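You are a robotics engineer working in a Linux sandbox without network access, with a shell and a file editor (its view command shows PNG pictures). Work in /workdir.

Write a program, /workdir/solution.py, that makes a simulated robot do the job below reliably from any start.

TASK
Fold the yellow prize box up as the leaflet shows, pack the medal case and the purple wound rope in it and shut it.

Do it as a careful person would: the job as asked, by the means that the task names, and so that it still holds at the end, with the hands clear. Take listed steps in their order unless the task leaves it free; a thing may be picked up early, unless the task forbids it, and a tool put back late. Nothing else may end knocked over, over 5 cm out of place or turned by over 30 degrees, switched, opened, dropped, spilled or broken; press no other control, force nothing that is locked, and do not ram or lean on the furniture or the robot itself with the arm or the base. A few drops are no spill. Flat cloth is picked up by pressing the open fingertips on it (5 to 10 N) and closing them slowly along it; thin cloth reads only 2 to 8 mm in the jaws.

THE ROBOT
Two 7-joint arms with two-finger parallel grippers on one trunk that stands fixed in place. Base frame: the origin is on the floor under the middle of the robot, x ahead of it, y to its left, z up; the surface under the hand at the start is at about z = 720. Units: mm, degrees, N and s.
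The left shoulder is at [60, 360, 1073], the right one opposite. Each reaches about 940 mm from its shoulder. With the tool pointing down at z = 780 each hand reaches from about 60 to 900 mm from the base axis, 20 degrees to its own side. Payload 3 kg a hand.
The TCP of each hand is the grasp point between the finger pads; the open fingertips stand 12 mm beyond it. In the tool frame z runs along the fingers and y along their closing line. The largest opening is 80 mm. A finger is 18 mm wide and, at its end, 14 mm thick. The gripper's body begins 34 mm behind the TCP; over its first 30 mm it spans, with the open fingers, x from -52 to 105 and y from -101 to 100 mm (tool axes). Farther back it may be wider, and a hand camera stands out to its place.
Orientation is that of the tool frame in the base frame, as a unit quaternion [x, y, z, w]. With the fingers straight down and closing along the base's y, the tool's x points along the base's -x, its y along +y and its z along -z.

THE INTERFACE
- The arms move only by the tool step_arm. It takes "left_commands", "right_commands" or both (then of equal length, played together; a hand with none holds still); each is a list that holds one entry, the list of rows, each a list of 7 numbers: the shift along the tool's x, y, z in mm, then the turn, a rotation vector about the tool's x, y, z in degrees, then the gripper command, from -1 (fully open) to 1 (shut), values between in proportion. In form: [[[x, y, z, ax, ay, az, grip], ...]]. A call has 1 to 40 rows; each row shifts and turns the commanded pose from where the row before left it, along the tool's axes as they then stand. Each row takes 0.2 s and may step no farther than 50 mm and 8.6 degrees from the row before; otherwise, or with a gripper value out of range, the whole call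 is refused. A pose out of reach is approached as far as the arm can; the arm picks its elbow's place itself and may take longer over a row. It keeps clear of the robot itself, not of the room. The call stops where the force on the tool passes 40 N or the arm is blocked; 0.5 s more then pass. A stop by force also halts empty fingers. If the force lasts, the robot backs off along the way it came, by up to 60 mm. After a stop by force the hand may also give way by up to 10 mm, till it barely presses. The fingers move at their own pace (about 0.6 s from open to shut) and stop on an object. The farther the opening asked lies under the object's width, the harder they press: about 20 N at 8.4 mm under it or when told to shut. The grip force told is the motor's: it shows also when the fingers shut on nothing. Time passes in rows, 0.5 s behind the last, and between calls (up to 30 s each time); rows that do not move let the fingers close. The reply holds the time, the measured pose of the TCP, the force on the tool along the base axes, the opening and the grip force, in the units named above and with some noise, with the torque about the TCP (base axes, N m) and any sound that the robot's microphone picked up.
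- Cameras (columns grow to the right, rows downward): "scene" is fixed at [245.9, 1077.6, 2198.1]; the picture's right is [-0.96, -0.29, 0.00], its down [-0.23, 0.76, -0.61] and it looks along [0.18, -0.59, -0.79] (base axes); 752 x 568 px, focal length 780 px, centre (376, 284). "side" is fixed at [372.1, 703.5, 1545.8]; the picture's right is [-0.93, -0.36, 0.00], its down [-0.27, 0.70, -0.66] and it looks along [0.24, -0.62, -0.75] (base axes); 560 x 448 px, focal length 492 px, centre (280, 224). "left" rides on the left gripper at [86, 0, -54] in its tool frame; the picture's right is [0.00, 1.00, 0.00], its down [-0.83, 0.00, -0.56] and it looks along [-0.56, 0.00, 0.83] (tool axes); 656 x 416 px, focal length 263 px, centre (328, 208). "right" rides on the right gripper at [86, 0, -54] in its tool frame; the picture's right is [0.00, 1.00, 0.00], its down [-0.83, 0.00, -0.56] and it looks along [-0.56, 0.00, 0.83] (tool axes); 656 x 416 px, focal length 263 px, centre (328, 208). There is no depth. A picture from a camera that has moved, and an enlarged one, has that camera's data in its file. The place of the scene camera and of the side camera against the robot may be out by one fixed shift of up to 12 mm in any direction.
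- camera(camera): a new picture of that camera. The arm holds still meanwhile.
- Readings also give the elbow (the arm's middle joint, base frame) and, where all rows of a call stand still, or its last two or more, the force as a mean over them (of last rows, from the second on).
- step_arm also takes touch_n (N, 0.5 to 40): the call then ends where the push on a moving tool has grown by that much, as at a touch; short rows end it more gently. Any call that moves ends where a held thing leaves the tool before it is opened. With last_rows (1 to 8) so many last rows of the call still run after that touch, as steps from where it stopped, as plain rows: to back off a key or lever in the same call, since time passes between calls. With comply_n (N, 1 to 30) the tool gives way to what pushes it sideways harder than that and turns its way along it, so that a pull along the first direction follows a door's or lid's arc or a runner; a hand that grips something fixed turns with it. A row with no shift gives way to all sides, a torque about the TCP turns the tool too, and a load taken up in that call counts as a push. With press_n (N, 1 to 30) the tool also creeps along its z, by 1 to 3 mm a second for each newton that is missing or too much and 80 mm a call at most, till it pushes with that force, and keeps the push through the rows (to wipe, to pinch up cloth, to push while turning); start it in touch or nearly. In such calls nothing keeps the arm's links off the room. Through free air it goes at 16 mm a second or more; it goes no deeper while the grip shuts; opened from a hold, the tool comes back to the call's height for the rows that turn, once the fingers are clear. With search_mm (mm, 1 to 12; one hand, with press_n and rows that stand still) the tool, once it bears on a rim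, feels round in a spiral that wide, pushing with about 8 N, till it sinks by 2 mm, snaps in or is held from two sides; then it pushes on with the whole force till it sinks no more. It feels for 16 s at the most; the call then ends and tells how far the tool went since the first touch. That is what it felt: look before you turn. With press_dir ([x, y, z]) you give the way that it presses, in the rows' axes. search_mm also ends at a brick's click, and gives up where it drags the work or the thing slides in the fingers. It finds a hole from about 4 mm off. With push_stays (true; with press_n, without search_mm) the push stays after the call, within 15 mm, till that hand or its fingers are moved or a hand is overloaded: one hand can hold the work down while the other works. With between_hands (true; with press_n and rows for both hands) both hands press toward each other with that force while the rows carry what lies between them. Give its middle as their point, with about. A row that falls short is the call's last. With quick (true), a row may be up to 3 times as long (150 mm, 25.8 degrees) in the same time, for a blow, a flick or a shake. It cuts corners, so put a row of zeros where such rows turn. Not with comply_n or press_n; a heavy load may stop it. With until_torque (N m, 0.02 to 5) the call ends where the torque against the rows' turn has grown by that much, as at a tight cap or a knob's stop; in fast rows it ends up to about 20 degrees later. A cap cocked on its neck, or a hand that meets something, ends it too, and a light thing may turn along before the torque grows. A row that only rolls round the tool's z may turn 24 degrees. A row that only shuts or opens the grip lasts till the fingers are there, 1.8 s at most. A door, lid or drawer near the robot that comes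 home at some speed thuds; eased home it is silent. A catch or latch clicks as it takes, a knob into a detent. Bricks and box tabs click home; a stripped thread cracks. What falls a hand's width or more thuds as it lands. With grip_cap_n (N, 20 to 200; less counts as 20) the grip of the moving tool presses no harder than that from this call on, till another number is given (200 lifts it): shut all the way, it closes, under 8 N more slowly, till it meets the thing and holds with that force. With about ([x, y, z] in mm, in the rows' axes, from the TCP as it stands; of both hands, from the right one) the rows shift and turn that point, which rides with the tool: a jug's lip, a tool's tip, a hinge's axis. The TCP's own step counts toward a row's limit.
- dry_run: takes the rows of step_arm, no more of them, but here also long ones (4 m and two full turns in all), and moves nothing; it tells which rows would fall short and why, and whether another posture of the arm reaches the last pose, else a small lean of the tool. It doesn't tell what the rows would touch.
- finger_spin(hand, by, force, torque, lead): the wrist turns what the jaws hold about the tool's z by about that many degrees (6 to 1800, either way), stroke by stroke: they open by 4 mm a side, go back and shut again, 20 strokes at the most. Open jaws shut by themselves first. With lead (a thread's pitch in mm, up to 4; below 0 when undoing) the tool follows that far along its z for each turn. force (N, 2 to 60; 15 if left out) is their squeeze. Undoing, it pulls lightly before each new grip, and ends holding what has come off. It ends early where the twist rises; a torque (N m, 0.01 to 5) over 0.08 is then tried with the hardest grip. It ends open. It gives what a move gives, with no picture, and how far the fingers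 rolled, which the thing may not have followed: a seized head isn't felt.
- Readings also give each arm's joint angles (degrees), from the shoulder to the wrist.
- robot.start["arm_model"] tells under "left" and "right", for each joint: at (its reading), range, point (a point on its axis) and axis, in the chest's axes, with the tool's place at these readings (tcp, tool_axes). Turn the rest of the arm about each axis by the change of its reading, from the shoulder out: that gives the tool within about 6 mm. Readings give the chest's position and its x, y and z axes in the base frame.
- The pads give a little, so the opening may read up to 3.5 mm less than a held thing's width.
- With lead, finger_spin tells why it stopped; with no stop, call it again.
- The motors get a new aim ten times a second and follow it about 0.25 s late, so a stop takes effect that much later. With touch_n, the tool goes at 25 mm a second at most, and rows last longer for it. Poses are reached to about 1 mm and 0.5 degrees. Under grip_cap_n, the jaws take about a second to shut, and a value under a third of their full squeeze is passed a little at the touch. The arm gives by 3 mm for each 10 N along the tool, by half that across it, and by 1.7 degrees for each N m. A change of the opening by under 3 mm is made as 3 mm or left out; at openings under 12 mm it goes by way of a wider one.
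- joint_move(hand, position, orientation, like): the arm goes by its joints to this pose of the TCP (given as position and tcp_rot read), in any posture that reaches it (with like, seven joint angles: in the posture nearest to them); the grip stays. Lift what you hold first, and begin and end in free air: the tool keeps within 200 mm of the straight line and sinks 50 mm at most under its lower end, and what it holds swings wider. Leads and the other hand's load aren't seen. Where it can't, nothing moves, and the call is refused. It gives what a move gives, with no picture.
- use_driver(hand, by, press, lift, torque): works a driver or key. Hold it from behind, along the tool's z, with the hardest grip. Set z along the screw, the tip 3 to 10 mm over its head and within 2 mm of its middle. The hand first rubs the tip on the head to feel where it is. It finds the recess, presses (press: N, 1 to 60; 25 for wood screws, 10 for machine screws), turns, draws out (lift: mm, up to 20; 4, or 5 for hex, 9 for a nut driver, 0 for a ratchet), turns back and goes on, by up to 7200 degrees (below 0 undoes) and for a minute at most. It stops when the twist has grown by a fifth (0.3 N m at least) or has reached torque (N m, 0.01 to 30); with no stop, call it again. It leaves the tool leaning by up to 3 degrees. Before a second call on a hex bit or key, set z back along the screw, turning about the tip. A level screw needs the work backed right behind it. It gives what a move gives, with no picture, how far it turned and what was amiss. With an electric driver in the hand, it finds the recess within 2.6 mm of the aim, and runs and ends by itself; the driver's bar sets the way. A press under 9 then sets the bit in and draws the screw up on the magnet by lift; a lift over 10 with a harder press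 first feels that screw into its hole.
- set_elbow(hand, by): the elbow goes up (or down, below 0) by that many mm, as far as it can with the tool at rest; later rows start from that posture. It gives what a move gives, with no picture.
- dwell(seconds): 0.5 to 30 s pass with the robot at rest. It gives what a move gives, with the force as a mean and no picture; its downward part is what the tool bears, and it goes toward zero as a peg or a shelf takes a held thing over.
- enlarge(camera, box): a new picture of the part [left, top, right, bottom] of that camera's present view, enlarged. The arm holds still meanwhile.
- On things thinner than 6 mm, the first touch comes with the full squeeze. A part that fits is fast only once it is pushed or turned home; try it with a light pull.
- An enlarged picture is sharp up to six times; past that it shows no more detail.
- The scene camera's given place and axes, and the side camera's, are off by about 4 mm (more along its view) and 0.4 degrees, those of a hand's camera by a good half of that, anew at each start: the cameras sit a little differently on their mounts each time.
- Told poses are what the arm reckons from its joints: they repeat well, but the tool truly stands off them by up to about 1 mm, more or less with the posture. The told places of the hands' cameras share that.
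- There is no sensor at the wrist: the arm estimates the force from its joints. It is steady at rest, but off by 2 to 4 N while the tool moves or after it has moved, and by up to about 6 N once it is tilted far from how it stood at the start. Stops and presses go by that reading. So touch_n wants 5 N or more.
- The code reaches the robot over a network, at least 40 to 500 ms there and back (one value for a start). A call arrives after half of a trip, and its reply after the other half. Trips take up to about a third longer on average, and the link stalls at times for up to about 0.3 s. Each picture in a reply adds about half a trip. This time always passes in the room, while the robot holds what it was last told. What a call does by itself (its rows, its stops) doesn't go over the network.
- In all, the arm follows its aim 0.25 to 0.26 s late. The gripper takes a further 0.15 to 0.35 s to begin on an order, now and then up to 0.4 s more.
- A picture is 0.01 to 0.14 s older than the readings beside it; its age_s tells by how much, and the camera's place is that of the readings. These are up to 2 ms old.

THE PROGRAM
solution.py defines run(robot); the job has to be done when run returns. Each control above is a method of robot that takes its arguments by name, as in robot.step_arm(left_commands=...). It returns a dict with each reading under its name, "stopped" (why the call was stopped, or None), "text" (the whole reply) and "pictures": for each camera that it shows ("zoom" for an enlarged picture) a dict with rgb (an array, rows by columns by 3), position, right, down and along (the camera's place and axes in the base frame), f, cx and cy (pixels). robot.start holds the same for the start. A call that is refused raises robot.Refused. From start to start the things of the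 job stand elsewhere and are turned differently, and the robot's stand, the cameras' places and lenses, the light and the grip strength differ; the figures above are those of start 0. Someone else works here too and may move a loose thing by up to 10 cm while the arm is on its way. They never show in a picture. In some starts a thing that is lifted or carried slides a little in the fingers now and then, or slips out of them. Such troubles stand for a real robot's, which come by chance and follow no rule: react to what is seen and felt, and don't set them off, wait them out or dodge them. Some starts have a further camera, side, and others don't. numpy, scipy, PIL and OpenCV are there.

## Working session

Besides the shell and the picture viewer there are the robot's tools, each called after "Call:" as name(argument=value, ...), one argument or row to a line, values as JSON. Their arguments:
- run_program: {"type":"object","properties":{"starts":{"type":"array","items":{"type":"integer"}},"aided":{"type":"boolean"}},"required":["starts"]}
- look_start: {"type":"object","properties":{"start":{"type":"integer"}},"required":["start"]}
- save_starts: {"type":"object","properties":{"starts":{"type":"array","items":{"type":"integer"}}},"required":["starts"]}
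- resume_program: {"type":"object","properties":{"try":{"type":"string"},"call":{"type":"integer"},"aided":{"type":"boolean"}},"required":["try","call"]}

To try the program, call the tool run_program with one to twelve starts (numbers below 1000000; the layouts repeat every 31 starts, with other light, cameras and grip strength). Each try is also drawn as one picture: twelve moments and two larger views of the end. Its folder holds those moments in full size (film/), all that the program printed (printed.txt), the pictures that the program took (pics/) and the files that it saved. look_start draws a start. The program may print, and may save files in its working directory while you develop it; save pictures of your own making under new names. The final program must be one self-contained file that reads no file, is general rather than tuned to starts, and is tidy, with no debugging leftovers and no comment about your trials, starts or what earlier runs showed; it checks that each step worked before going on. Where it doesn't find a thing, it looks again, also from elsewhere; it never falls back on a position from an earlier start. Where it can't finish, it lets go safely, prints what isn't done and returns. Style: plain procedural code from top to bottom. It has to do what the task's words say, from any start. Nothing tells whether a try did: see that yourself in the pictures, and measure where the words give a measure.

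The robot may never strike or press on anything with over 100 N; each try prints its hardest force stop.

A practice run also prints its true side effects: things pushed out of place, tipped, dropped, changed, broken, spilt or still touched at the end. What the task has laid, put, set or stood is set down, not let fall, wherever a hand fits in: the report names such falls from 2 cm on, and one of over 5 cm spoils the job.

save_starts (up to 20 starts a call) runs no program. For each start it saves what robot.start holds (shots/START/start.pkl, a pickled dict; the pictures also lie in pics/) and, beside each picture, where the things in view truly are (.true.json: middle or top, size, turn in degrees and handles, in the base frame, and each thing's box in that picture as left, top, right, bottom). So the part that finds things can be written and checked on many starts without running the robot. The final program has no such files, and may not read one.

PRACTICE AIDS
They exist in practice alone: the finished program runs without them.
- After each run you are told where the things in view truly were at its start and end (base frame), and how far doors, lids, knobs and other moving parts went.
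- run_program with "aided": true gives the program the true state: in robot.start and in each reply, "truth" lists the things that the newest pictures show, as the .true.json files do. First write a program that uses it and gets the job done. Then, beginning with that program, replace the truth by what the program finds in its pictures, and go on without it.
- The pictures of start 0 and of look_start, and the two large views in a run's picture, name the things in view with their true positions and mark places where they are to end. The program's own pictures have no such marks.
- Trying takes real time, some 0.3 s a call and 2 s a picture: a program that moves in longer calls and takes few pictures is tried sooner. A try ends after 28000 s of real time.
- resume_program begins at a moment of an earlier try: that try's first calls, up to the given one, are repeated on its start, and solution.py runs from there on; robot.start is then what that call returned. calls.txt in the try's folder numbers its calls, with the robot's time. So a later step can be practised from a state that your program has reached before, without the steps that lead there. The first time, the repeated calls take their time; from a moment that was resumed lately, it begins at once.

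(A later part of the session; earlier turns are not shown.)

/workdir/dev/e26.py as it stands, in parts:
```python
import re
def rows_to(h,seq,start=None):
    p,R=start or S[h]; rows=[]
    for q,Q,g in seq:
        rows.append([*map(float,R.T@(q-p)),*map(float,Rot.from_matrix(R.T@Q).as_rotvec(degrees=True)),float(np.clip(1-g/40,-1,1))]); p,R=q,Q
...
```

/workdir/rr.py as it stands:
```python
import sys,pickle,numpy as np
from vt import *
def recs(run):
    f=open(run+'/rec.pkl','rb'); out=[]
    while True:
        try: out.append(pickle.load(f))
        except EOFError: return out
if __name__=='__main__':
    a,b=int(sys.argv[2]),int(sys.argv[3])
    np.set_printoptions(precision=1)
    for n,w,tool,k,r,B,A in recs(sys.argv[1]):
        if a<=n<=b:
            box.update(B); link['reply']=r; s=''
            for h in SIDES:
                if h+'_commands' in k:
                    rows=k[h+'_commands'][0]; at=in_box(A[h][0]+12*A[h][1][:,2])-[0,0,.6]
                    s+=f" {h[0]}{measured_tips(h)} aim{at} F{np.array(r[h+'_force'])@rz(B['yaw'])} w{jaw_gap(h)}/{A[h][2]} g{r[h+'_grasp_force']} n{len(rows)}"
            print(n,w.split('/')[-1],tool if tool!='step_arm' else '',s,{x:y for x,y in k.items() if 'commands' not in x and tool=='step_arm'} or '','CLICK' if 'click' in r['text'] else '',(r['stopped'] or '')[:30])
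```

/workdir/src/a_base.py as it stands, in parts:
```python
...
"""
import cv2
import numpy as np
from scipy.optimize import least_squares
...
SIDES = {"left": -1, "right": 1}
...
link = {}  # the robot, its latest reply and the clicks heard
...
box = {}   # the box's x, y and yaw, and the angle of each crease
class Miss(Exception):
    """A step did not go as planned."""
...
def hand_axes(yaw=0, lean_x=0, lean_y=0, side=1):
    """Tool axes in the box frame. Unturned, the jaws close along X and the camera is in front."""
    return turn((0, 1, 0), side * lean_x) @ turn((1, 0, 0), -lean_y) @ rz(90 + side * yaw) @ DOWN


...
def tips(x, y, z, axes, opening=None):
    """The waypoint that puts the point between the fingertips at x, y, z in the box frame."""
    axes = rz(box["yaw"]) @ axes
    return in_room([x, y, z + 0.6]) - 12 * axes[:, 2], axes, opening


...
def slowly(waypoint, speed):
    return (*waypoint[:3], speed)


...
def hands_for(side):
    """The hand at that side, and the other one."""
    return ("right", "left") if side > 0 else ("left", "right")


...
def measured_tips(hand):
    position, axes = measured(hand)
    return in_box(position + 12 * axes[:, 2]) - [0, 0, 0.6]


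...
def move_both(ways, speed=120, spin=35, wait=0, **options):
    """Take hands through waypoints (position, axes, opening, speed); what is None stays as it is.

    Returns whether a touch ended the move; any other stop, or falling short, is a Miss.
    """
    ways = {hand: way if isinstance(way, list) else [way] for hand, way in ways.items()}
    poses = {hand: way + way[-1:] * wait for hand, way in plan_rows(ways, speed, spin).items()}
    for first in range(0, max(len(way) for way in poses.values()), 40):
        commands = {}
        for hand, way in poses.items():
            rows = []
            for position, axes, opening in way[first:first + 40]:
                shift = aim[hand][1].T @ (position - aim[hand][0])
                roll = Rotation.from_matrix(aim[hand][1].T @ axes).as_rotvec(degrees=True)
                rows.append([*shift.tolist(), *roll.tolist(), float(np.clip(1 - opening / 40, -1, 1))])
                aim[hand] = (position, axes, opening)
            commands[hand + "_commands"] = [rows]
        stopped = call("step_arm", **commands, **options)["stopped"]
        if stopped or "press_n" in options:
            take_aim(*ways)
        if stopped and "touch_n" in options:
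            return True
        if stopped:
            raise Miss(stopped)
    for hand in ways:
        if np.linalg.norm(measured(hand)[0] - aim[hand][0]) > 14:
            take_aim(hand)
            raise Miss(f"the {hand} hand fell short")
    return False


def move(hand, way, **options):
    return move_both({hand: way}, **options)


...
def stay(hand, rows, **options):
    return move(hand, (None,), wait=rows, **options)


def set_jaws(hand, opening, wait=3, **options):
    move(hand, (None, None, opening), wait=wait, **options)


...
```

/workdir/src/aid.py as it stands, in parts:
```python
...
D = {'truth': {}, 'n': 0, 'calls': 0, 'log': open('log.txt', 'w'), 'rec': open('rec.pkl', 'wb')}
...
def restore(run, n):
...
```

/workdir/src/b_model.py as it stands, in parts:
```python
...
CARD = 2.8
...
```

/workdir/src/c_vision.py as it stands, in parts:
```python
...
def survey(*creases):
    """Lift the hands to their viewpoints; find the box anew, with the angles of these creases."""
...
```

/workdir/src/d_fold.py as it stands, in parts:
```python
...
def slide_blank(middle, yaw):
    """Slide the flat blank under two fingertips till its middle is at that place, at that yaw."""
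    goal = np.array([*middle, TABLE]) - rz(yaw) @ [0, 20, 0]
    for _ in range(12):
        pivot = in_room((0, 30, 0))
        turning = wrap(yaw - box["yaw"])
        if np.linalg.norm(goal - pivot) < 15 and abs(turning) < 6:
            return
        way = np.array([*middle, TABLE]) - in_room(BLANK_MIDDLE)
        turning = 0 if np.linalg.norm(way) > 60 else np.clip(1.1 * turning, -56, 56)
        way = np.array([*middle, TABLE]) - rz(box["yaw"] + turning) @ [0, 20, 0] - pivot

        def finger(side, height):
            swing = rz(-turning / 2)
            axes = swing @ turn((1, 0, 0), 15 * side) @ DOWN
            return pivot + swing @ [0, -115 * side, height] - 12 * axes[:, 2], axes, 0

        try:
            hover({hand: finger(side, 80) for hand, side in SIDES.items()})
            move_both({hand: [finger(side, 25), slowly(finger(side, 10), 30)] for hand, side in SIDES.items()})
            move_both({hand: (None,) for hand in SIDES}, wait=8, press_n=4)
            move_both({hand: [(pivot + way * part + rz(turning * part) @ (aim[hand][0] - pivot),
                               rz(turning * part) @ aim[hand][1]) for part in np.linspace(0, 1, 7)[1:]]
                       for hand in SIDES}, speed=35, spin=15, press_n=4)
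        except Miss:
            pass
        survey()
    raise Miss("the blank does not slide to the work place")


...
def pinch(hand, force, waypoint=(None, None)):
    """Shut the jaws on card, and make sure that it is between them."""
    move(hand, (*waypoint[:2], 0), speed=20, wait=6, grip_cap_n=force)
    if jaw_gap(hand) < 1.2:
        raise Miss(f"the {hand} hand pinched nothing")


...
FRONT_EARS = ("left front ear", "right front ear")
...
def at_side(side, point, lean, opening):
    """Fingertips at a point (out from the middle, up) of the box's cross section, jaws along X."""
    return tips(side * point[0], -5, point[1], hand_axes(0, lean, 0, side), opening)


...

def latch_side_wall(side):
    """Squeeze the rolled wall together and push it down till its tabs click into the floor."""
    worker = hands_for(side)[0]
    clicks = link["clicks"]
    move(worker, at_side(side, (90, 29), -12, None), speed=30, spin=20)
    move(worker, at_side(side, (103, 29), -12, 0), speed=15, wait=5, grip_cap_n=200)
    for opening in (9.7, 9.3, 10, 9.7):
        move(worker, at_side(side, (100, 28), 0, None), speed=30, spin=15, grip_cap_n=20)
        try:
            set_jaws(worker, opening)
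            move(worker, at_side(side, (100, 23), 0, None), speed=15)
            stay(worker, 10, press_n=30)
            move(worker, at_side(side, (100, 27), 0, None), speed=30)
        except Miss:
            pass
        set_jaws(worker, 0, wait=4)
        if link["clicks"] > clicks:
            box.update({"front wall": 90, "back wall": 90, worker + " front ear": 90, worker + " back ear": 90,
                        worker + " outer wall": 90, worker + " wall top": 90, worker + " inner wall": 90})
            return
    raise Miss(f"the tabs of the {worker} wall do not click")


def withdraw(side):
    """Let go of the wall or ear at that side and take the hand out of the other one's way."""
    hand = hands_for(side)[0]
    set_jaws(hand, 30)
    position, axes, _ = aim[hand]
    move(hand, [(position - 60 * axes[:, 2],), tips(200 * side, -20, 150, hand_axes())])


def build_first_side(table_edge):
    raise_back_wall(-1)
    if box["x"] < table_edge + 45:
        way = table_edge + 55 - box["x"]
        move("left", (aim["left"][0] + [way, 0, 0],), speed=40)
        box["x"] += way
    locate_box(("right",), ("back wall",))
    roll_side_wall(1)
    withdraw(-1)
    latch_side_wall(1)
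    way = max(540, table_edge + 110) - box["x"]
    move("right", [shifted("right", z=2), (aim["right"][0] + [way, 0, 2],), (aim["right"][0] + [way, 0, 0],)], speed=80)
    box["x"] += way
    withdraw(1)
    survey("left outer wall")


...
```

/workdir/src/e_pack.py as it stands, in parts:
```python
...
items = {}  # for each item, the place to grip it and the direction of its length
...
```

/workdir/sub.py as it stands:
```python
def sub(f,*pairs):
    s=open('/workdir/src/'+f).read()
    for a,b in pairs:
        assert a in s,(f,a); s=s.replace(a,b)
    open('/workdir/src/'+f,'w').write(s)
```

```bash
cd /workdir; python3 - <<'EOF'
from sub import sub
sub('a_base.py',
('import cv2\n','import re\n\nimport cv2\n'),
('''        if stopped and "touch_n" in options:
            return True
''','''        if stopped and "left the tool" in stopped:
            row = first + int(re.search(r"row (\\d+)", stopped)[1])
            rest = {hand: way[min(row, len(way) - 1):] for hand, way in poses.items()}
            if any(way[0][2] == 0 for way in rest.values()):
                raise Miss(stopped)
            return move_both(rest, speed, spin, **options)
        if stopped and "touch_n" in options:
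            return True
'''),
('''    Returns whether a touch ended the move; any other stop, or falling short, is a Miss.
''','''    Returns whether a touch ended the move. Card may come off jaws that are not shut; any other
    stop, or falling short, is a Miss.
'''))
s=open('src/d_fold.py').read()
a=s.index('def latch_side_wall'); b=s.index('def withdraw')
s=s[:a]+'''def latch_side_wall(side):
    """Squeeze the rolled wall lightly, and rock the palm on its top till its tabs click into the floor."""
    worker = hands_for(side)[0]
    clicks = link["clicks"]
    move(worker, at_side(side, (90, 29), -12, None), speed=30, spin=20)
    move(worker, at_side(side, (103, 29), -12, 0), speed=15, wait=5, grip_cap_n=200)
    move(worker, at_side(side, (100, 27), 0, None), speed=30, spin=15)
    set_jaws(worker, max(3, 3 * CARD + 0.6 - 70 / link["reply"][worker + "_grasp_force"]))
    for _ in range(10):
        clicked = link["clicks"] > clicks
        height = measured_tips(worker)[2]
        try:
            move(worker, [tips(100 * side, -5, height, hand_axes(0, 0, pitch)) for pitch in (8, -8, 0)],
                 spin=15, wait=1, press_n=26)
        except Miss:
            pass
        if clicked:
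            stay(worker, 6, press_n=2)
            box.update({"front wall": 90, "back wall": 90, worker + " front ear": 90, worker + " back ear": 90,
                        worker + " outer wall": 90, worker + " wall top": 90, worker + " inner wall": 90})
            return
    raise Miss(f"the tabs of the {worker} wall do not click")


'''+s[b:]
s=s.replace('''    way = max(540, table_edge + 110) - box["x"]
''','''    pinch("right", 200)
    way = max(540, table_edge + 110) - box["x"]
''')
open('src/d_fold.py','w').write(s)
EOF
cat >> src/cmp.py <<'EOF'
_latch = latch_side_wall
def latch_side_wall(side):
    D['verbose'] = True
    try: _latch(side)
    finally: D['verbose'] = False
EOF
sed -i "s/w{jaw_gap(h)}\" for h in SIDES if h + '_commands' in k/w{jaw_gap(h)} g{r[h+'_grasp_force']}\" for h in SIDES if h + '_commands' in k/" src/aid.py
./b src/aid.py src/cmp.py
```

```text
(no output)
```

Call:
run_program(
  starts=[57,49],
  aided=true,
)

```text
start 57: the program ran to its end; ended at 261 s after 136 calls; force stops 1, the hardest at 40 N; side effects: prize box is still touched; picture: runs/103_start57/film.png
truly, at the start (base frame, mm): yellow prize box middle [638.0, -66.0, 721.0], turned -141.0 degrees; medal case middle [550.0, -341.0, 728.0], turned -69.0 degrees; yellow prize box inside top [641.0, -69.0, 723.0], turned -141.0 degrees; purple wound rope middle [742.0, 292.0, 736.0], turned -43.0 degrees; yellow prize box front wall middle [582.0, 3.0, 721.0], turned to 0.0 degrees (shut 90.0, open 0.0); yellow prize box right back ear middle [597.0, -212.0, 721.0], turned to 0.0 degrees (shut 90.0, open 0.0); yellow prize box left front ear middle [680.0, 81.0, 721.0], turned to -0.0 degrees (shut 90.0, open 0.0); yellow prize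 box right lid wing middle [659.0, -276.0, 721.0], turned to 0.0 degrees (shut 90.0, open 0.0); yellow prize box right inner wall middle [475.0, -198.0, 721.0], turned to 0.0 degrees (shut 90.0, open 0.0); yellow prize box right wall top middle [503.0, -176.0, 721.0], turned to -0.0 degrees (shut 90.0, open 0.0); yellow prize box right outer wall middle [532.0, -152.0, 721.0], turned to -0.0 degrees (shut 90.0, open 0.0); yellow prize box right front ear middle [486.0, -77.0, 721.0], turned to -0.0 degrees (shut 90.0, open 0.0); yellow prize box back wall middle [694.0, -135.0, 721.0], turned to -0.0 degrees (shut 90.0, open 0.0); yellow prize box left outer wall middle [744.0, 21.0, 721.0], turned to -0.0 degrees (shut 90.0, open 0.0); yellow prize box lid middle [750.0, -203.0, 721.0], turned to -0.0 degrees (shut 90.0, open 0.0); yellow prize box left wall top middle [773.0, 44.0, 721.0], turned to 0.0 degrees (shut 90.0, open 0.0)
truly, at the end (base frame, mm): yellow prize box middle [555.0, 10.0, 721.0], turned -5.0 degrees; medal case middle [589.0, -277.0, 728.0], turned -58.0 degrees; yellow prize box inside top [555.0, 14.0, 723.0], turned -5.0 degrees; purple wound rope middle [616.0, 406.0, 736.0], turned -90.0 degrees; yellow prize box back wall middle [562.0, 99.0, 721.0], turned to 0.0 degrees (shut 90.0, open 0.0); yellow prize box front wall middle [548.0, -77.0, 730.0], turned to 15.6 degrees (shut 90.0, open 0.0); yellow prize box right front ear middle [672.0, -87.0, 730.0], turned to 0.1 degrees (shut 90.0, open 0.0); yellow prize box left outer wall middle [418.0, 21.0, 722.0], turned to 0.2 degrees (shut 90.0, open 0.0); yellow prize box left back ear middle [438.0, 107.0, 722.0], turned to 0.4 degrees (shut 90.0, open 0.0); yellow prize box left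 front ear middle [423.0, -66.0, 730.0], turned to 0.1 degrees (shut 90.0, open 0.0); yellow prize box left wall top middle [382.0, 24.0, 722.0], turned to 0.1 degrees (shut 90.0, open 0.0); yellow prize box right outer wall middle [691.0, -2.0, 722.0], turned to 0.0 degrees (shut 90.0, open 0.0); yellow prize box right back ear middle [686.0, 87.0, 722.0], turned to 0.2 degrees (shut 90.0, open 0.0); yellow prize box lid middle [570.0, 186.0, 722.0], turned to -0.0 degrees (shut 90.0, open 0.0); yellow prize box left inner wall middle [345.0, 27.0, 722.0], turned to -0.0 degrees (shut 90.0, open 0.0); yellow prize box left lid wing middle [453.0, 195.0, 722.0], turned to 0.3 degrees (shut 90.0, open 0.0)
truly, parts that move: yellow prize box front wall turns from 90 (shut) to 0 (open) degrees: 0 at the start, 0 to 40.9 on the way, 15.6 at the end; yellow prize box right back ear turns from 90 (shut) to 0 (open) degrees: 0 at the start, 0 to 0.2 on the way, 0.2 at the end; yellow prize box left front ear turns from 90 (shut) to 0 (open) degrees: -0 at the start, -0 to 0.1 on the way, 0.1 at the end; yellow prize box right lid wing turns from 90 (shut) to 0 (open) degrees: 0 at the start, 0 to 0.2 on the way, 0.2 at the end; yellow prize box right inner wall turns from 90 (shut) to 0 (open) degrees: 0 at the start, 0 to 0 on the way, 0 at the end; yellow prize box right wall top turns from 90 (shut) to 0 (open) degrees: -0 at the start, -0 to 0.2 on the way, 0.2 at the end; yellow prize box right outer wall turns from 90 (shut) to 0 (open) degrees: -0 at the start, -0 to -0 on the way, 0 at the end; yellow prize box right front ear turns from 90 (shut) to 0 (open) degrees: -0 at the start, -0 to 0.1 on the way, 0.1 at the end
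Traceback (most recent call last):
  File "solution.py", line 1475, in _run
    try: job(robot); log('END')
         ~~~^^^^^^^
  File "solution.py", line 1479, in job
    fold_box(); pack_box(); shut_box()
    ~~~~~~~~^^
  File "solution.py", line 1368, in fold_box
    raise_front_wall()
    ~~~~~~~~~~~~~~~~^^
  File "solution.py", line 813, in raise_front_wall
    survey("front wall", *FRONT_EARS * (box["front wall"] >= 12))
                          ~~~~~~~~~~~^~~~~~~~~~~~~~~~~~~~~~~~~~~
TypeError: can't multiply sequence by non-int of type 'numpy.bool'

start 49: the program ran to its end; ended at 226 s after 132 calls; force stops 2, the hardest at 40 N; side effects: prize box is still touched; picture: runs/103_start49/film.png
truly, at the start (base frame, mm): yellow prize box middle [506.0, 49.0, 721.0], turned -82.0 degrees; medal case middle [592.0, -296.0, 728.0], turned 169.0 degrees; yellow prize box inside top [510.0, 50.0, 723.0], turned -82.0 degrees; purple wound rope middle [644.0, 465.0, 736.0], turned -83.0 degrees; yellow prize box right inner wall middle [534.0, -159.0, 721.0], turned to 0.0 degrees (shut 90.0, open 0.0); yellow prize box right wall top middle [529.0, -123.0, 721.0], turned to 0.0 degrees (shut 90.0, open 0.0); yellow prize box right outer wall middle [524.0, -86.0, 721.0], turned to -0.0 degrees (shut 90.0, open 0.0); yellow prize box right front ear middle [436.0, -86.0, 721.0], turned to -0.0 degrees (shut 90.0, open 0.0); yellow prize box left inner wall middle [479.0, 258.0, 721.0], turned to 0.0 degrees (shut 90.0, open 0.0); yellow prize box right back ear middle [609.0, -63.0, 721.0], turned to 0.0 degrees (shut 90.0, open 0.0); yellow prize box left wall top middle [484.0, 222.0, 721.0], turned to 0.0 degrees (shut 90.0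, open 0.0); yellow prize box left outer wall middle [488.0, 185.0, 721.0], turned to -0.0 degrees (shut 90.0, open 0.0); yellow prize box left front ear middle [403.0, 161.0, 721.0], turned to -0.0 degrees (shut 90.0, open 0.0); yellow prize box left back ear middle [577.0, 184.0, 721.0], turned to 0.0 degrees (shut 90.0, open 0.0); yellow prize box front wall middle [418.0, 38.0, 721.0], turned to 0.0 degrees (shut 90.0, open 0.0); yellow prize box right lid wing middle [696.0, -43.0, 721.0], turned to 0.0 degrees (shut 90.0, open 0.0)
truly, at the end (base frame, mm): yellow prize box middle [467.0, 11.0, 721.0], turned -5.0 degrees; medal case middle [592.0, -296.0, 728.0], turned 169.0 degrees; yellow prize box inside top [467.0, 15.0, 723.0], turned -5.0 degrees; purple wound rope middle [644.0, 465.0, 736.0], turned -83.0 degrees; yellow prize box back wall middle [474.0, 100.0, 721.0], turned to 0.0 degrees (shut 90.0, open 0.0); yellow prize box front wall middle [460.0, -76.0, 732.0], turned to 18.4 degrees (shut 90.0, open 0.0); yellow prize box right front ear middle [584.0, -85.0, 732.0], turned to 0.1 degrees (shut 90.0, open 0.0); yellow prize box left outer wall middle [330.0, 22.0, 722.0], turned to 0.0 degrees (shut 90.0, open 0.0); yellow prize box left back ear middle [349.0, 108.0, 722.0], turned to 0.2 degrees (shut 90.0, open 0.0); yellow prize box left front ear middle [336.0, -65.0, 732.0], turned to 0.1 degrees (shut 90.0, open 0.0); yellow prize box left wall top middle [293.0, 25.0, 722.0], turned to 0.1 degrees (shut 90.0, open 0.0); yellow prize box right outer wall middle [603.0, 0.0, 721.0], turned to 0.0 degrees (shut 90.0, open 0.0); yellow prize box right back ear middle [598.0, 88.0, 722.0], turned to 0.1 degrees (shut 90.0, open 0.0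); yellow prize box lid middle [481.0, 187.0, 722.0], turned to -0.0 degrees (shut 90.0, open 0.0); yellow prize box left inner wall middle [257.0, 28.0, 722.0], turned to -0.0 degrees (shut 90.0, open 0.0); yellow prize box left lid wing middle [364.0, 196.0, 722.0], turned to 0.2 degrees (shut 90.0, open 0.0)
truly, parts that move: yellow prize box right inner wall turns from 90 (shut) to 0 (open) degrees: 0 at the start, 0 to 0 on the way, -0 at the end; yellow prize box right wall top turns from 90 (shut) to 0 (open) degrees: 0 at the start, 0 to 0.2 on the way, 0.1 at the end; yellow prize box right outer wall turns from 90 (shut) to 0 (open) degrees: -0 at the start, -0 to -0 on the way, 0 at the end; yellow prize box right front ear turns from 90 (shut) to 0 (open) degrees: -0 at the start, -0 to 0.1 on the way, 0.1 at the end; yellow prize box left inner wall turns from 90 (shut) to 0 (open) degrees: 0 at the start, 0 to 0 on the way, -0 at the end; yellow prize box right back ear turns from 90 (shut) to 0 (open) degrees: 0 at the start, 0 to 0.1 on the way, 0.1 at the end; yellow prize box left wall top turns from 90 (shut) to 0 (open) degrees: 0 at the start, 0 to 0.1 on the way, 0.1 at the end; yellow prize box left outer wall turns from 90 (shut) to 0 (open) degrees: -0 at the start, -0.3 to -0 on the way, 0 at the end
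Traceback (most recent call last):
  File "solution.py", line 1475, in _run
    try: job(robot); log('END')
         ~~~^^^^^^^
  File "solution.py", line 1479, in job
    fold_box(); pack_box(); shut_box()
    ~~~~~~~~^^
  File "solution.py", line 1368, in fold_box
    raise_front_wall()
    ~~~~~~~~~~~~~~~~^^
  File "solution.py", line 813, in raise_front_wall
    survey("front wall", *FRONT_EARS * (box["front wall"] >= 12))
                          ~~~~~~~~~~~^~~~~~~~~~~~~~~~~~~~~~~~~~~
TypeError: can't multiply sequence by non-int of type 'numpy.bool'
```

```bash
cd /workdir; ./lg $(ls -d runs/* | tail -2)
```

```text
== runs/103_start49
  15    17 mounts [ 3.   0.8  1.  -0.2  0.2  0.1] [-0.   2.4  2.1  0.2 -0.   0. ] 0.96 err(0.2,0.7,0.1) 
  15    17 d0 first_look/note_item medal [ 592. -293.] 79 err[-2.4 -0.7] -0.3 z728.0 tilt0
  15    17 d0 first_look/note_item purpl [646. 464.] 8 err[ 6.4 -1.6] 0.6 z736.0 tilt0
  15    17 edge 352.0
  17    21 d1 park/find_item/note_item medal [ 593. -297.] 79 err[0.6 1.4] -0.3 z728.0 tilt0
  19    24 d2 park/find_item/note_item purpl [638. 466.] 7 err[-1.   1.8] -0.3 z736.0 tilt0
  24    29 d3  (507,50,-82)  0.96 err(0.4,0.5,0.2)  
  34    46 d4 slide_blank (453,53,-81)  0.96 err(0.2,0.7,0.1)  
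  38    56    >> slide_blank stopped in row 4 (right hand):  at 40 N 
  38    56    MISS slide_blank stopped in row 4 (right hand): the force l[-94.7  91.3   6.1] q[-10  37  26 132  -3  17  -8] r[ 95.3 -32.2   6.3] q[ 22  34  12 142 -15  -8
  44    63 d5 slide_blank (449,51,-78)  0.99 err(0.0,0.6,0.1)  
  54    86 d6 slide_blank (447,26,-44)  0.96 err(-0.1,1.2,0.1)  
  64   108 d7 slide_blank (436,7,-20)  0.96 err(-0.4,1.2,0.0)  
  74   125 d8 slide_blank (444,7,-13)  0.97 err(-0.2,1.1,0.1)  
  84   143 d9 slide_blank (452,9,-10)  0.97 err(-0.5,0.9,0.1)  
  94   160 d10 slide_blank (458,9,-8)  0.97 err(-0.4,1.0,-0.0)  
 104   176 d11 slide_blank (465,10,-6)  0.97 err(-0.4,0.9,0.1)  
 116   200    >> raise_front_wall/peel_flap stopped in row 4 (right hand):  at 40 N 
 116   200    MISS raise_front_wall/peel_flap stopped in row 4 (right hand): the force l[-19.1   8.4   5.5] q[  8  38  27 136  -1   2 -66] r[  55.7 -134.8    0.2] q[ -4  
 123   208 d12 raise_front_wall (466,11,-5) fw4 0.97 err(-0.1,1.0,0.0)  
 132   226 Traceback (most recent call last):
  File "solution.py", line 1475, in _run
    try: job(robot); log('END')
         ~~~^^^^^^^
  File "solution.py", line 1479, in job
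    fold_box(); pack_box(); shut_box()
    ~~~~~~~~^^
  File "solution.py", line 1368, in fold_box
    raise_front_wall()
    ~~~~~~~~~~~~~~~~^^
  File "solution.py", line 813, in raise_front_wall
    survey("front wall", *FRONT_EARS * (box["front wall"] >= 12))
                          ~~~~~~~~~~~^~~~~~~~~~~~~~~~~~~~~~~~~~~
TypeError: can't multiply sequence by non-int of type 'numpy.bool'

== runs/103_start57
  15    19 mounts [-2.3  0.5 -2.  -0.  -0.   0.2] [-1.4  0.2 -1.2 -0.3 -0.2  0. ] 0.97 err(-0.3,0.1,-0.0) 
  15    19 d0 first_look/note_item medal [ 549. -341.] 21 err[-0.5  0.3] 0.3 z728.0 tilt0
  15    19 d0 first_look/note_item purpl [739. 292.] 46 err[3.  2.3] -1.2 z736.0 tilt0
  15    19 edge 448.0
  17    23 d1 park/find_item/note_item medal [ 550. -342.] 21 err[-0.3 -0.9] 0.2 z728.0 tilt0
  26    39 d2 park/find_item/note_item medal [ 602. -311.] 0 err[ 0.8 -0.9] 0.2 z730.0 tilt3
  28    43 d3 park/find_item/note_item purpl [737. 289.] 46 err[-0.2  1.5] -0.9 z736.0 tilt0
  37    61 d4 park/find_item/note_item purpl [610. 406.] 1 err[-0.9 -0.5] 0.6 z736.0 tilt0
  42    67 d5  (638,-66,-141)  0.95 err(-0.0,-0.1,-0.1)  
  52    89 d6 slide_blank (554,86,-135)  0.98 err(-0.3,-0.7,0.0)  
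  62   113 d7 slide_blank (512,53,-88)  0.96 err(-0.1,0.3,-0.0)  
  72   137 d8 slide_blank (523,18,-43)  0.97 err(-0.3,0.4,-0.0)  
  76   148    >> slide_blank stopped in row 5 (right hand):  at 40 N 
  76   148    MISS slide_blank stopped in row 5 (right hand): the force l[-46.4 135.2   5.7] q[ -7  42  25 122  -3  21  -1] r[ 54.2 -67.9   6.5] q[  7  38  20 132 -13   2
  82   155 d9 slide_blank (527,17,-37)  0.98 err(-0.3,0.5,0.0)  
  92   176 d10 slide_blank (534,5,-13)  0.98 err(-0.8,0.4,0.0)  
 102   195 d11 slide_blank (545,8,-8)  0.99 err(-0.5,0.4,-0.0)  
 112   212 d12 slide_blank (552,9,-6)  0.98 err(-0.8,0.5,-0.1)  
 127   241 d13 raise_front_wall (554,10,-5) fw2 0.98 err(-0.7,0.6,-0.1)  
 136   261 Traceback (most recent call last):
  File "solution.py", line 1475, in _run
    try: job(robot); log('END')
         ~~~^^^^^^^
  File "solution.py", line 1479, in job
    fold_box(); pack_box(); shut_box()
    ~~~~~~~~^^
  File "solution.py", line 1368, in fold_box
    raise_front_wall()
    ~~~~~~~~~~~~~~~~^^
  File "solution.py", line 813, in raise_front_wall
    survey("front wall", *FRONT_EARS * (box["front wall"] >= 12))
                          ~~~~~~~~~~~^~~~~~~~~~~~~~~~~~~~~~~~~~~
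TypeError: can't multiply sequence by non-int of type 'numpy.bool'
```

```bash
cd /workdir; python3 rr.py runs/103_start49 34 38; python3 rr.py runs/103_start49 74 80; python3 rr.py runs/103_start49 105 117;  python3 rr.py runs/103_start57 113 121
```

```text
35 hover   l[-92.3  98.9  78.4] aim[-91.6  99.6  79.4] F[-1.6 -2.7 -2.2] w0.0/0 g25.6 n15 r[ 91.4 -38.8  79.3] aim[ 91.6 -39.6  79.4] F[-0.7 -1.3  1.2] w0.0/0 g25.6 n15   
36 slide_blank   l[-91.4  99.8   9.5] aim[-91.6  99.6   9.4] F[-1.9 -1.4  0.7] w0.0/0 g26.0 n6 r[ 91.1 -39.8  10.2] aim[ 91.6 -39.6   9.4] F[-0.5 -0.   2.4] w0.0/0 g26.1 n6   
37 slide_blank   l[-90.7  99.4   5.9] aim[-91.6  99.6   9.4] F[-1.7 -1.9  3.6] w0.0/0 g25.5 n9 r[ 90.8 -39.8   6.8] aim[ 91.6 -39.6   9.4] F[-1.2  0.1  2. ] w0.0/0 g25.5 n9 {'press_n': 4}  
38 slide_blank   l[-94.7  91.3   6.1] aim[-94.1 -19.9   5.9] F[ 0.6 -1.1 -0.9] w0.0/0 g26.4 n24 r[ 95.3 -32.2   6.3] aim[122.8  52.7   6.8] F[-0.4 -0.3  2.5] w0.0/0 g0.1 n24 {'press_n': 4}  stopped in row 4 (right hand):
75 hover   l[-12.7 143.9  79.5] aim[-11.8 144.4  79.4] F[-2.  -0.5 -0.7] w0.0/0 g25.5 n13 r[ 10.6 -85.3  79.6] aim[ 11.8 -84.4  79.4] F[-0.7 -1.   1.7] w0.0/0 g26.0 n13   
76 slide_blank   l[-11.8 145.    9.3] aim[-11.8 144.4   9.4] F[-1.5  1.2  0.2] w0.0/0 g24.9 n6 r[ 12.3 -84.    9.4] aim[ 11.8 -84.4   9.4] F[-0.6  0.8  1.4] w0.0/0 g25.6 n6   
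77 slide_blank   l[-11.3 143.6   5.6] aim[-11.8 144.4   9.4] F[-3.4 -0.4  4.6] w0.0/0 g25.8 n9 r[ 12.4 -83.1   5.9] aim[ 11.8 -84.4   9.4] F[-0.7  0.9  3.9] w0.0/0 g25.6 n9 {'press_n': 4}  
78 slide_blank   l[-10.7 147.1   5.6] aim[-11.3 147.2   5.6] F[-0.1  0.7  5. ] w0.0/0 g25.5 n12 r[ 67.2 -66.9   6.1] aim[ 68.1 -66.5   5.9] F[-1.3 -2.2  2.9] w0.0/0 g25.8 n12 {'press_n': 4}  
79 hover   l[-11.6 146.4 135.4] aim[-10.7 147.1 137.8] F[-2.3 -1.3 -0.4] w0.0/0 g25.7 n5 r[ 67.2 -67.5 137.6] aim[ 67.2 -66.9 137.8] F[-1.6  0.6  1.4] w0.0/0 g25.6 n5   
80 hover   l[-78.6 233.3 320.4] aim[-78.5 234.  320. ] F[-2.2  2.4 -1.6] w80.0/80 g0.0 n13 r[  11.3 -148.9  320.5] aim[  10.8 -149.7  320. ] F[-0.6  2.   0.5] w80.0/80 g0.1 n13   
105 hover   l[-18.7   9.5  58.8] aim[-20.   8.  60.] F[-1.4  1.8 -2.1] w80.0/80 g0.0 n12 r[  55.6 -145.8   59.5] aim[  55. -145.   60.] F[-0.4  1.8  2.5] w0.0/0 g25.9 n12   
106 peel_flap   r[  54.2 -140.3    3.1] aim[  55.  -141.3    3. ] F[-0.7  0.2  3.2] w0.0/0 g25.3 n5   
107 peel_flap   r[  54.5 -140.5   -0.1] aim[  55.  -141.3   -4. ] F[-1.1  1.1  3.2] w0.0/0 g25.8 n6 {'touch_n': 5}  stopped in row 5 (right hand):
108 peel_flap   r[  55.2 -141.5    0.2] aim[  55.  -141.3    0.2] F[-1.1  2.3  2.8] w0.0/0 g25.3 n1   
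109 hold_flat   l[-19.8   8.1   5.1] aim[-20.    8.   -0.7] F[-6.   4.4 13.5] w80.0/80 g0.0 n15   
110 peel_flap   r[  55.  -137.5    0.5] aim[  55.  -137.3    0.2] F[-0.9 -0.6  1.8] w0.0/0 g25.8 n2   
111 peel_flap   r[  55.6 -136.     0.7] aim[  55.  -137.3    0.2] F[-1.1 -7.9  5.9] w0.0/0 g25.3 n7 {'press_n': 8, 'press_dir': [0.001779263301980982, 0.9999908108228955, 0.003900319457447587]}  
112 peel_flap   r[  54.3 -106.6   44.1] aim[  55.  -115.2   43.1] F[ 0.4 -0.2  0.9] w0.0/0 g26.3 n14 {'press_n': 8, 'press_dir': [0.001779263301980982, 0.9999908108228955, 0.003900319457447587]}  
113 peel_flap   r[  54.2 -142.7   43.6] aim[  54.3 -142.8   44.1] F[-1.   2.4  0.5] w0.0/0 g25.5 n4   
114 peel_flap   r[  54.9 -141.1   -0.1] aim[  55.  -141.3    0.2] F[-1.1 -0.7  2. ] w0.0/0 g26.3 n9   
115 peel_flap   r[  55.2 -137.2    0.2] aim[  55.  -137.3    0.2] F[-0.6 -0.1  1.3] w0.0/0 g25.6 n2   
116 peel_flap   r[  55.7 -134.8    0.2] aim[  55.  -137.3    0.2] F[-1.3  0.8  0.3] w0.0/0 g0.8 n7 {'press_n': 8, 'press_dir': [0.001779263301980982, 0.9999908108228955, 0.003900319457447587]}  stopped in row 4 (right hand):
117 back_off   r[  55.3 -175.    -0.1] aim[  55.7 -174.8    0.2] F[-0.3  1.7  1.5] w0.0/0 g0.1 n4   
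113 hover   l[-20.1   8.2  59.7] aim[-20.   8.  60.] F[ 0.5  0.6 -1.9] w80.0/80 g0.0 n12 r[  53.9 -145.8   58.5] aim[  55. -145.   60.] F[0.7 0.8 0.6] w0.0/0 g21.0 n12   
114 peel_flap   r[  55.5 -140.     3.4] aim[  55.  -141.3    3. ] F[1.2 0.9 1.6] w0.0/0 g20.2 n5   
115 peel_flap   r[  55.9 -140.4   -0.2] aim[  55.  -141.3   -4. ] F[1.2 0.4 1.9] w0.0/0 g20.9 n6 {'touch_n': 5}  stopped in row 6 (right hand):
116 peel_flap   r[  54.4 -141.5   -0.1] aim[  55.  -141.3    0.1] F[0.9 0.8 1.2] w0.0/0 g20.4 n1   
117 hold_flat   l[-19.3   8.1   5.2] aim[-20.    8.   -0.7] F[-4.8  3.1 13.3] w80.0/80 g0.0 n15   
118 peel_flap   r[  54.  -137.8    0.5] aim[  55.  -137.3    0.1] F[ 0.7 -1.5 -0.2] w0.0/0 g21.5 n2   
119 peel_flap   r[  55.3 -135.     0.7] aim[  55.  -137.3    0.1] F[ 0.3 -7.2  1.1] w0.0/0 g20.6 n7 {'press_n': 8, 'press_dir': [-0.001309639037414848, 0.999991553251181, 0.0038959301691369264]}  
120 peel_flap   r[  53.9 -111.5   42.2] aim[  55.  -114.2   43. ] F[ 0.6 -0.3 -0.9] w0.0/0 g20.9 n14 {'press_n': 8, 'press_dir': [-0.001309639037414848, 0.999991553251181, 0.0038959301691369264]}  
121 peel_flap   r[  53.5 -141.6   41.6] aim[  53.9 -141.8   42.2] F[1.3 1.9 0.9] w0.0/0 g20.9 n3   
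```

```bash
cd /workdir; python3 - <<'EOF'
from sub import sub
sub('d_fold.py',
('''        survey("front wall", *FRONT_EARS * (box["front wall"] >= 12))''','''        survey("front wall", *(FRONT_EARS if box["front wall"] >= 12 else ()))'''),
('''wait=8, press_n=4)''','''wait=8, press_n=8)'''),
('''speed=35, spin=15, press_n=4)''','''speed=35, spin=15, press_n=8)'''),
('''    for _ in range(12):
        pivot''','''    for _ in range(20):
        pivot'''))
EOF
cat > src/t1.py <<'EOF'
def job(robot):
    restore('103_start49', 24)
    slide_blank((480, 60), 0)
    slide_blank((500, 60), 90)
    slide_blank((480, 60), 0)
EOF
./b src/aid.py src/cmp.py src/t1.py
```

```text
(no output)
```

Call:
resume_program(
  try="103_start49",
  call=24,
  aided=true,
)

```text
start 49: the program ran to its end; ended at 328 s after 160 calls; force stops 8, the hardest at 40 N; side effects: none; picture: runs/104_start49/film.png
truly, at the start (base frame, mm): yellow prize box middle [506.0, 49.0, 721.0], turned -82.0 degrees; medal case middle [592.0, -296.0, 728.0], turned 169.0 degrees; yellow prize box inside top [510.0, 50.0, 723.0], turned -82.0 degrees; purple wound rope middle [644.0, 465.0, 736.0], turned -83.0 degrees; yellow prize box right inner wall middle [534.0, -159.0, 721.0], turned to 0.0 degrees (shut 90.0, open 0.0); yellow prize box right wall top middle [529.0, -123.0, 721.0], turned to 0.0 degrees (shut 90.0, open 0.0); yellow prize box right outer wall middle [524.0, -86.0, 721.0], turned to -0.0 degrees (shut 90.0, open 0.0); yellow prize box right front ear middle [436.0, -86.0, 721.0], turned to -0.0 degrees (shut 90.0, open 0.0); yellow prize box left inner wall middle [479.0, 258.0, 721.0], turned to 0.0 degrees (shut 90.0, open 0.0); yellow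 prize box right back ear middle [609.0, -63.0, 721.0], turned to 0.0 degrees (shut 90.0, open 0.0); yellow prize box left wall top middle [484.0, 222.0, 721.0], turned to 0.0 degrees (shut 90.0, open 0.0); yellow prize box left outer wall middle [488.0, 185.0, 721.0], turned to -0.0 degrees (shut 90.0, open 0.0); yellow prize box left front ear middle [403.0, 161.0, 721.0], turned to -0.0 degrees (shut 90.0, open 0.0); yellow prize box left back ear middle [577.0, 184.0, 721.0], turned to 0.0 degrees (shut 90.0, open 0.0); yellow prize box front wall middle [418.0, 38.0, 721.0], turned to 0.0 degrees (shut 90.0, open 0.0); yellow prize box right lid wing middle [696.0, -43.0, 721.0], turned to 0.0 degrees (shut 90.0, open 0.0)
truly, at the end (base frame, mm): yellow prize box middle [487.0, 9.0, 722.0], turned 2.0 degrees; medal case middle [592.0, -296.0, 728.0], turned 169.0 degrees; yellow prize box inside top [487.0, 13.0, 723.0], turned 2.0 degrees; purple wound rope middle [644.0, 465.0, 736.0], turned -83.0 degrees; yellow prize box tuck flap middle [477.0, 269.0, 722.0], turned to 0.3 degrees (shut 90.0, open 0.0); yellow prize box front wall middle [490.0, -80.0, 722.0], turned to -0.0 degrees (shut 90.0, open 0.0); yellow prize box lid middle [480.0, 185.0, 721.0], turned to 0.0 degrees (shut 90.0, open 0.0); yellow prize box left front ear middle [366.0, -84.0, 722.0], turned to 0.1 degrees (shut 90.0, open 0.0); yellow prize box left lid wing middle [363.0, 180.0, 722.0], turned to 0.5 degrees (shut 90.0, open 0.0); yellow prize box right lid wing middle [597.0, 190.0, 722.0], turned to 0.5 degrees (shut 90.0, open 0.0); yellow prize box back wall middle [483.0, 98.0, 722.0], turned to -0.0 degrees (shut 90.0, open 0.0); yellow prize box right front ear middle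 [615.0, -74.0, 722.0], turned to 0.1 degrees (shut 90.0, open 0.0); yellow prize box left outer wall middle [350.0, 3.0, 722.0], turned to 0.0 degrees (shut 90.0, open 0.0); yellow prize box left back ear middle [359.0, 91.0, 722.0], turned to 0.5 degrees (shut 90.0, open 0.0); yellow prize box left wall top middle [313.0, 2.0, 722.0], turned to 0.3 degrees (shut 90.0, open 0.0); yellow prize box right back ear middle [608.0, 101.0, 722.0], turned to 0.4 degrees (shut 90.0, open 0.0)
truly, parts that move: yellow prize box right inner wall turns from 90 (shut) to 0 (open) degrees: 0 at the start, 0 to 0 on the way, -0 at the end; yellow prize box right wall top turns from 90 (shut) to 0 (open) degrees: 0 at the start, 0 to 0.2 on the way, 0.2 at the end; yellow prize box right outer wall turns from 90 (shut) to 0 (open) degrees: -0 at the start, -0 to 0.2 on the way, 0 at the end; yellow prize box right front ear turns from 90 (shut) to 0 (open) degrees: -0 at the start, -0 to 0.1 on the way, 0.1 at the end; yellow prize box left inner wall turns from 90 (shut) to 0 (open) degrees: 0 at the start, 0 to 0 on the way, -0 at the end; yellow prize box right back ear turns from 90 (shut) to 0 (open) degrees: 0 at the start, -0.1 to 0.4 on the way, 0.4 at the end; yellow prize box left wall top turns from 90 (shut) to 0 (open) degrees: 0 at the start, 0 to 0.3 on the way, 0.3 at the end; yellow prize box left outer wall turns from 90 (shut) to 0 (open) degrees: -0 at the start, -0.1 to -0 on the way, 0 at the end
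```

```bash
cd /workdir; ./lg $(ls -d runs/* | tail -1)
```

```text
== runs/104_start49
  34    46 d1 slide_blank (439,54,-82)  0.97 err(0.4,0.8,0.1)  
  38    56    >> slide_blank stopped in row 5 (right hand):  at 40 N 
  38    56    MISS slide_blank stopped in row 5 (right hand): the force l[-98.6  85.8   6.2] q[ -9  36  26 135  -1  14  -6] r[101.4 -22.9   6.4] q[ 20  34  12 143 -18  -8
  44    63 d2 slide_blank (436,50,-76)  0.96 err(0.0,0.4,0.2)  
  48    72    >> slide_blank stopped in row 4 (right hand):  at 40 N 
  48    72    MISS slide_blank stopped in row 4 (right hand): the force l[-86.8 102.7   5.8] q[ -9  36  26 134  -3  15  -8] r[ 89.7 -38.4   7.6] q[ 24  33   8 144 -26  -9
  54    82 d3 slide_blank (436,48,-73)  0.96 err(-0.0,0.7,0.2)  
  64   105 d4 slide_blank (447,14,-29)  0.97 err(0.1,0.8,0.1)  
  74   124 d5 slide_blank (458,7,-9)  0.97 err(-0.2,1.2,0.1)  
  78   133    >> slide_blank stopped in row 4 (right hand):  at 40 N 
  78   133    MISS slide_blank stopped in row 4 (right hand): the force l[ -8.2 145.    6.2] q[ -5  33  26 144   5   2  10] r[ 19.4 -78.2   7.7] q[  3  36  24 139 -13   1
  84   140 d6 slide_blank (463,8,-7)  0.97 err(-0.5,1.0,0.1)  
  94   155 d7 slide_blank (473,10,-3)  0.97 err(-0.4,0.8,0.0)  
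 104   177 d8 slide_blank (498,10,32)  0.98 err(-0.2,1.1,0.1)  
 108   186    >> slide_blank stopped in row 3 (right hand):  at 40 N 
 108   186    MISS slide_blank stopped in row 3 (right hand): the force l[98.2 88.7  5.9] q[ -8  39  27 128  -7  19  -6] r[-94.1 -30.8   6.6] q[-92 -41 140 134 100  27 -1
 114   193 d9 slide_blank (499,10,33)  0.97 err(-0.3,1.0,0.1)  
 118   204    >> slide_blank stopped in row 6 (right hand):  at 40 N 
 118   204    MISS slide_blank stopped in row 6 (right hand): the force l[97.  97.2  6.2] q[ -8  38  27 132  -4  14   0] r[-79.2 -41.8   6.3] q[ 11  35  16 140 -30  -4  7
 124   212 d10 slide_blank (506,17,42)  0.98 err(-0.4,0.9,0.0)  
 128   223    >> slide_blank stopped in row 7 (right hand):  at 40 N 
 128   223    MISS slide_blank stopped in row 7 (right hand): the force l[105.9  85.7   6.1] q[ -8  37  26 132  -3  13   0] r[-87.9 -30.1   6.5] q[ 10  36  17 139 -28  -3
 134   232 d11 slide_blank (516,25,51)  0.97 err(-0.5,0.9,0.1)  
 138   243    >> slide_blank stopped in row 10 (right hand):  at 40 N 
 138   243    MISS slide_blank stopped in row 10 (right hand): the forc l[104.9  92.6   5.8] q[ -7  35  25 138   3   6   9] r[-75.2 -45.3   6.3] q[ -2  41  27 130 -28   8
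 144   251 d12 slide_blank (532,41,69)  0.98 err(-0.4,1.1,0.1)  
 154   270 d13 slide_blank (550,60,90)  0.97 err(-0.4,1.1,0.1)  
 164   292 d14 slide_blank (514,19,39)  0.97 err(-0.1,0.9,0.1)  
 168   304    >> slide_blank stopped in row 18 (left hand):  at 40 N 
 168   304    MISS slide_blank stopped in row 18 (left hand): the force l[85.1 94.5  7.1] q[-13  39  30 132 -14  16   4] r[-111.   -19.9    6.1] q[ 18  34  18 144   9  -8
 174   312 d15 slide_blank (494,11,7)  0.97 err(-0.2,0.9,0.2)  
 184   328 d16 slide_blank (487,10,2)  0.97 err(-0.1,1.2,0.1)  
 184   328 END
```

```bash
cd /workdir; cp src/d_fold.py /tmp/d_fold.bak; python3 - <<'EOF'
from sub import sub
sub('d_fold.py',
('''            move_both({hand: [finger(side, 25), slowly(finger(side, 10), 30)] for hand, side in SIDES.items()})
            move_both({hand: (None,) for hand in SIDES}, wait=8, press_n=8)
''','''            move_both({hand: [finger(side, 25), slowly(finger(side, 10), 30), slowly(finger(side, 4.5), 6)]
                       for hand, side in SIDES.items()}, wait=1)
'''),
('''speed=35, spin=15, press_n=8)''','''speed=35, spin=15, wait=1)'''))
EOF
cat > src/t1.py <<'EOF'
def job(robot):
    restore('103_start49', 24); D['verbose'] = True
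    slide_blank((480, 60), 0)
    slide_blank((500, 60), 90)
EOF
./b src/aid.py src/cmp.py src/t1.py
```

```text
(no output)
```

Call:
resume_program(
  try="103_start49",
  call=24,
  aided=true,
)

```text
start 49: the program ran to its end; ended at 179 s after 72 calls; force stops 2, the hardest at 40 N; side effects: none; picture: runs/105_start49/film.png
truly, at the start (base frame, mm): yellow prize box middle [506.0, 49.0, 721.0], turned -82.0 degrees; medal case middle [592.0, -296.0, 728.0], turned 169.0 degrees; yellow prize box inside top [510.0, 50.0, 723.0], turned -82.0 degrees; purple wound rope middle [644.0, 465.0, 736.0], turned -83.0 degrees; yellow prize box right inner wall middle [534.0, -159.0, 721.0], turned to 0.0 degrees (shut 90.0, open 0.0); yellow prize box right wall top middle [529.0, -123.0, 721.0], turned to 0.0 degrees (shut 90.0, open 0.0); yellow prize box right outer wall middle [524.0, -86.0, 721.0], turned to -0.0 degrees (shut 90.0, open 0.0); yellow prize box right front ear middle [436.0, -86.0, 721.0], turned to -0.0 degrees (shut 90.0, open 0.0); yellow prize box left inner wall middle [479.0, 258.0, 721.0], turned to 0.0 degrees (shut 90.0, open 0.0); yellow prize box right back ear middle [609.0, -63.0, 721.0], turned to 0.0 degrees (shut 90.0, open 0.0); yellow prize box left wall top middle [484.0, 222.0, 721.0], turned to 0.0 degrees (shut 90.0, open 0.0); yellow prize box left outer wall middle [488.0, 185.0, 721.0], turned to -0.0 degrees (shut 90.0, open 0.0); yellow prize box left front ear middle [403.0, 161.0, 721.0], turned to -0.0 degrees (shut 90.0, open 0.0); yellow prize box left back ear middle [577.0, 184.0, 721.0], turned to 0.0 degrees (shut 90.0, open 0.0); yellow prize box front wall middle [418.0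, 38.0, 721.0], turned to 0.0 degrees (shut 90.0, open 0.0); yellow prize box right lid wing middle [696.0, -43.0, 721.0], turned to 0.0 degrees (shut 90.0, open 0.0)
truly, at the end (base frame, mm): yellow prize box middle [548.0, 62.0, 722.0], turned 89.0 degrees; medal case middle [592.0, -296.0, 728.0], turned 169.0 degrees; yellow prize box inside top [544.0, 62.0, 723.0], turned 89.0 degrees; purple wound rope middle [644.0, 465.0, 736.0], turned -83.0 degrees; yellow prize box right back ear middle [461.0, 188.0, 722.0], turned to -0.0 degrees (shut 90.0, open 0.0); yellow prize box left back ear middle [458.0, -62.0, 722.0], turned to 0.3 degrees (shut 90.0, open 0.0); yellow prize box right lid wing middle [373.0, 181.0, 722.0], turned to 0.2 degrees (shut 90.0, open 0.0); yellow prize box left lid wing middle [370.0, -53.0, 722.0], turned to 0.3 degrees (shut 90.0, open 0.0); yellow prize box left inner wall middle [545.0, -148.0, 722.0], turned to -0.0 degrees (shut 90.0, open 0.0); yellow prize box left wall top middle [545.0, -112.0, 722.0], turned to 0.2 degrees (shut 90.0, open 0.0); yellow prize box right inner wall middle [550.0, 272.0, 722.0], turned to -0.0 degrees (shut 90.0, open 0.0); yellow prize box right wall top middle [550.0, 236.0, 722.0], turned to 0.2 degrees (shut 90.0, open 0.0); yellow prize box left outer wall middle [546.0, -75.0, 722.0], turned to 0.0 degrees (shut 90.0, open 0.0); yellow prize box right outer wall middle [549.0, 199.0, 722.0], turned to 0.0 degrees (shut 90.0, open 0.0); yellow prize box back wall middle [458.0, 63.0, 722.0], turned to -0.0 degrees (shut 90.0, open 0.0); yellow prize box lid middle [371.0, 64.0, 721.0], turned to -0.0 degrees (shut 90.0, open 0.0)
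truly, parts that move: yellow prize box right inner wall turns from 90 (shut) to 0 (open) degrees: 0 at the start, 0 to 0 on the way, -0 at the end; yellow prize box right wall top turns from 90 (shut) to 0 (open) degrees: 0 at the start, 0 to 0.2 on the way, 0.2 at the end; yellow prize box right outer wall turns from 90 (shut) to 0 (open) degrees: -0 at the start, -0 to -0 on the way, 0 at the end; yellow prize box right front ear turns from 90 (shut) to 0 (open) degrees: -0 at the start, -0 to 0.1 on the way, 0.1 at the end; yellow prize box left inner wall turns from 90 (shut) to 0 (open) degrees: 0 at the start, 0 to 0 on the way, -0 at the end; yellow prize box right back ear turns from 90 (shut) to 0 (open) degrees: 0 at the start, 0 to 0.2 on the way, -0 at the end; yellow prize box left wall top turns from 90 (shut) to 0 (open) degrees: 0 at the start, 0 to 0.2 on the way, 0.2 at the end; yellow prize box left outer wall turns from 90 (shut) to 0 (open) degrees: -0 at the start, -0 to -0 on the way, 0 at the end
```

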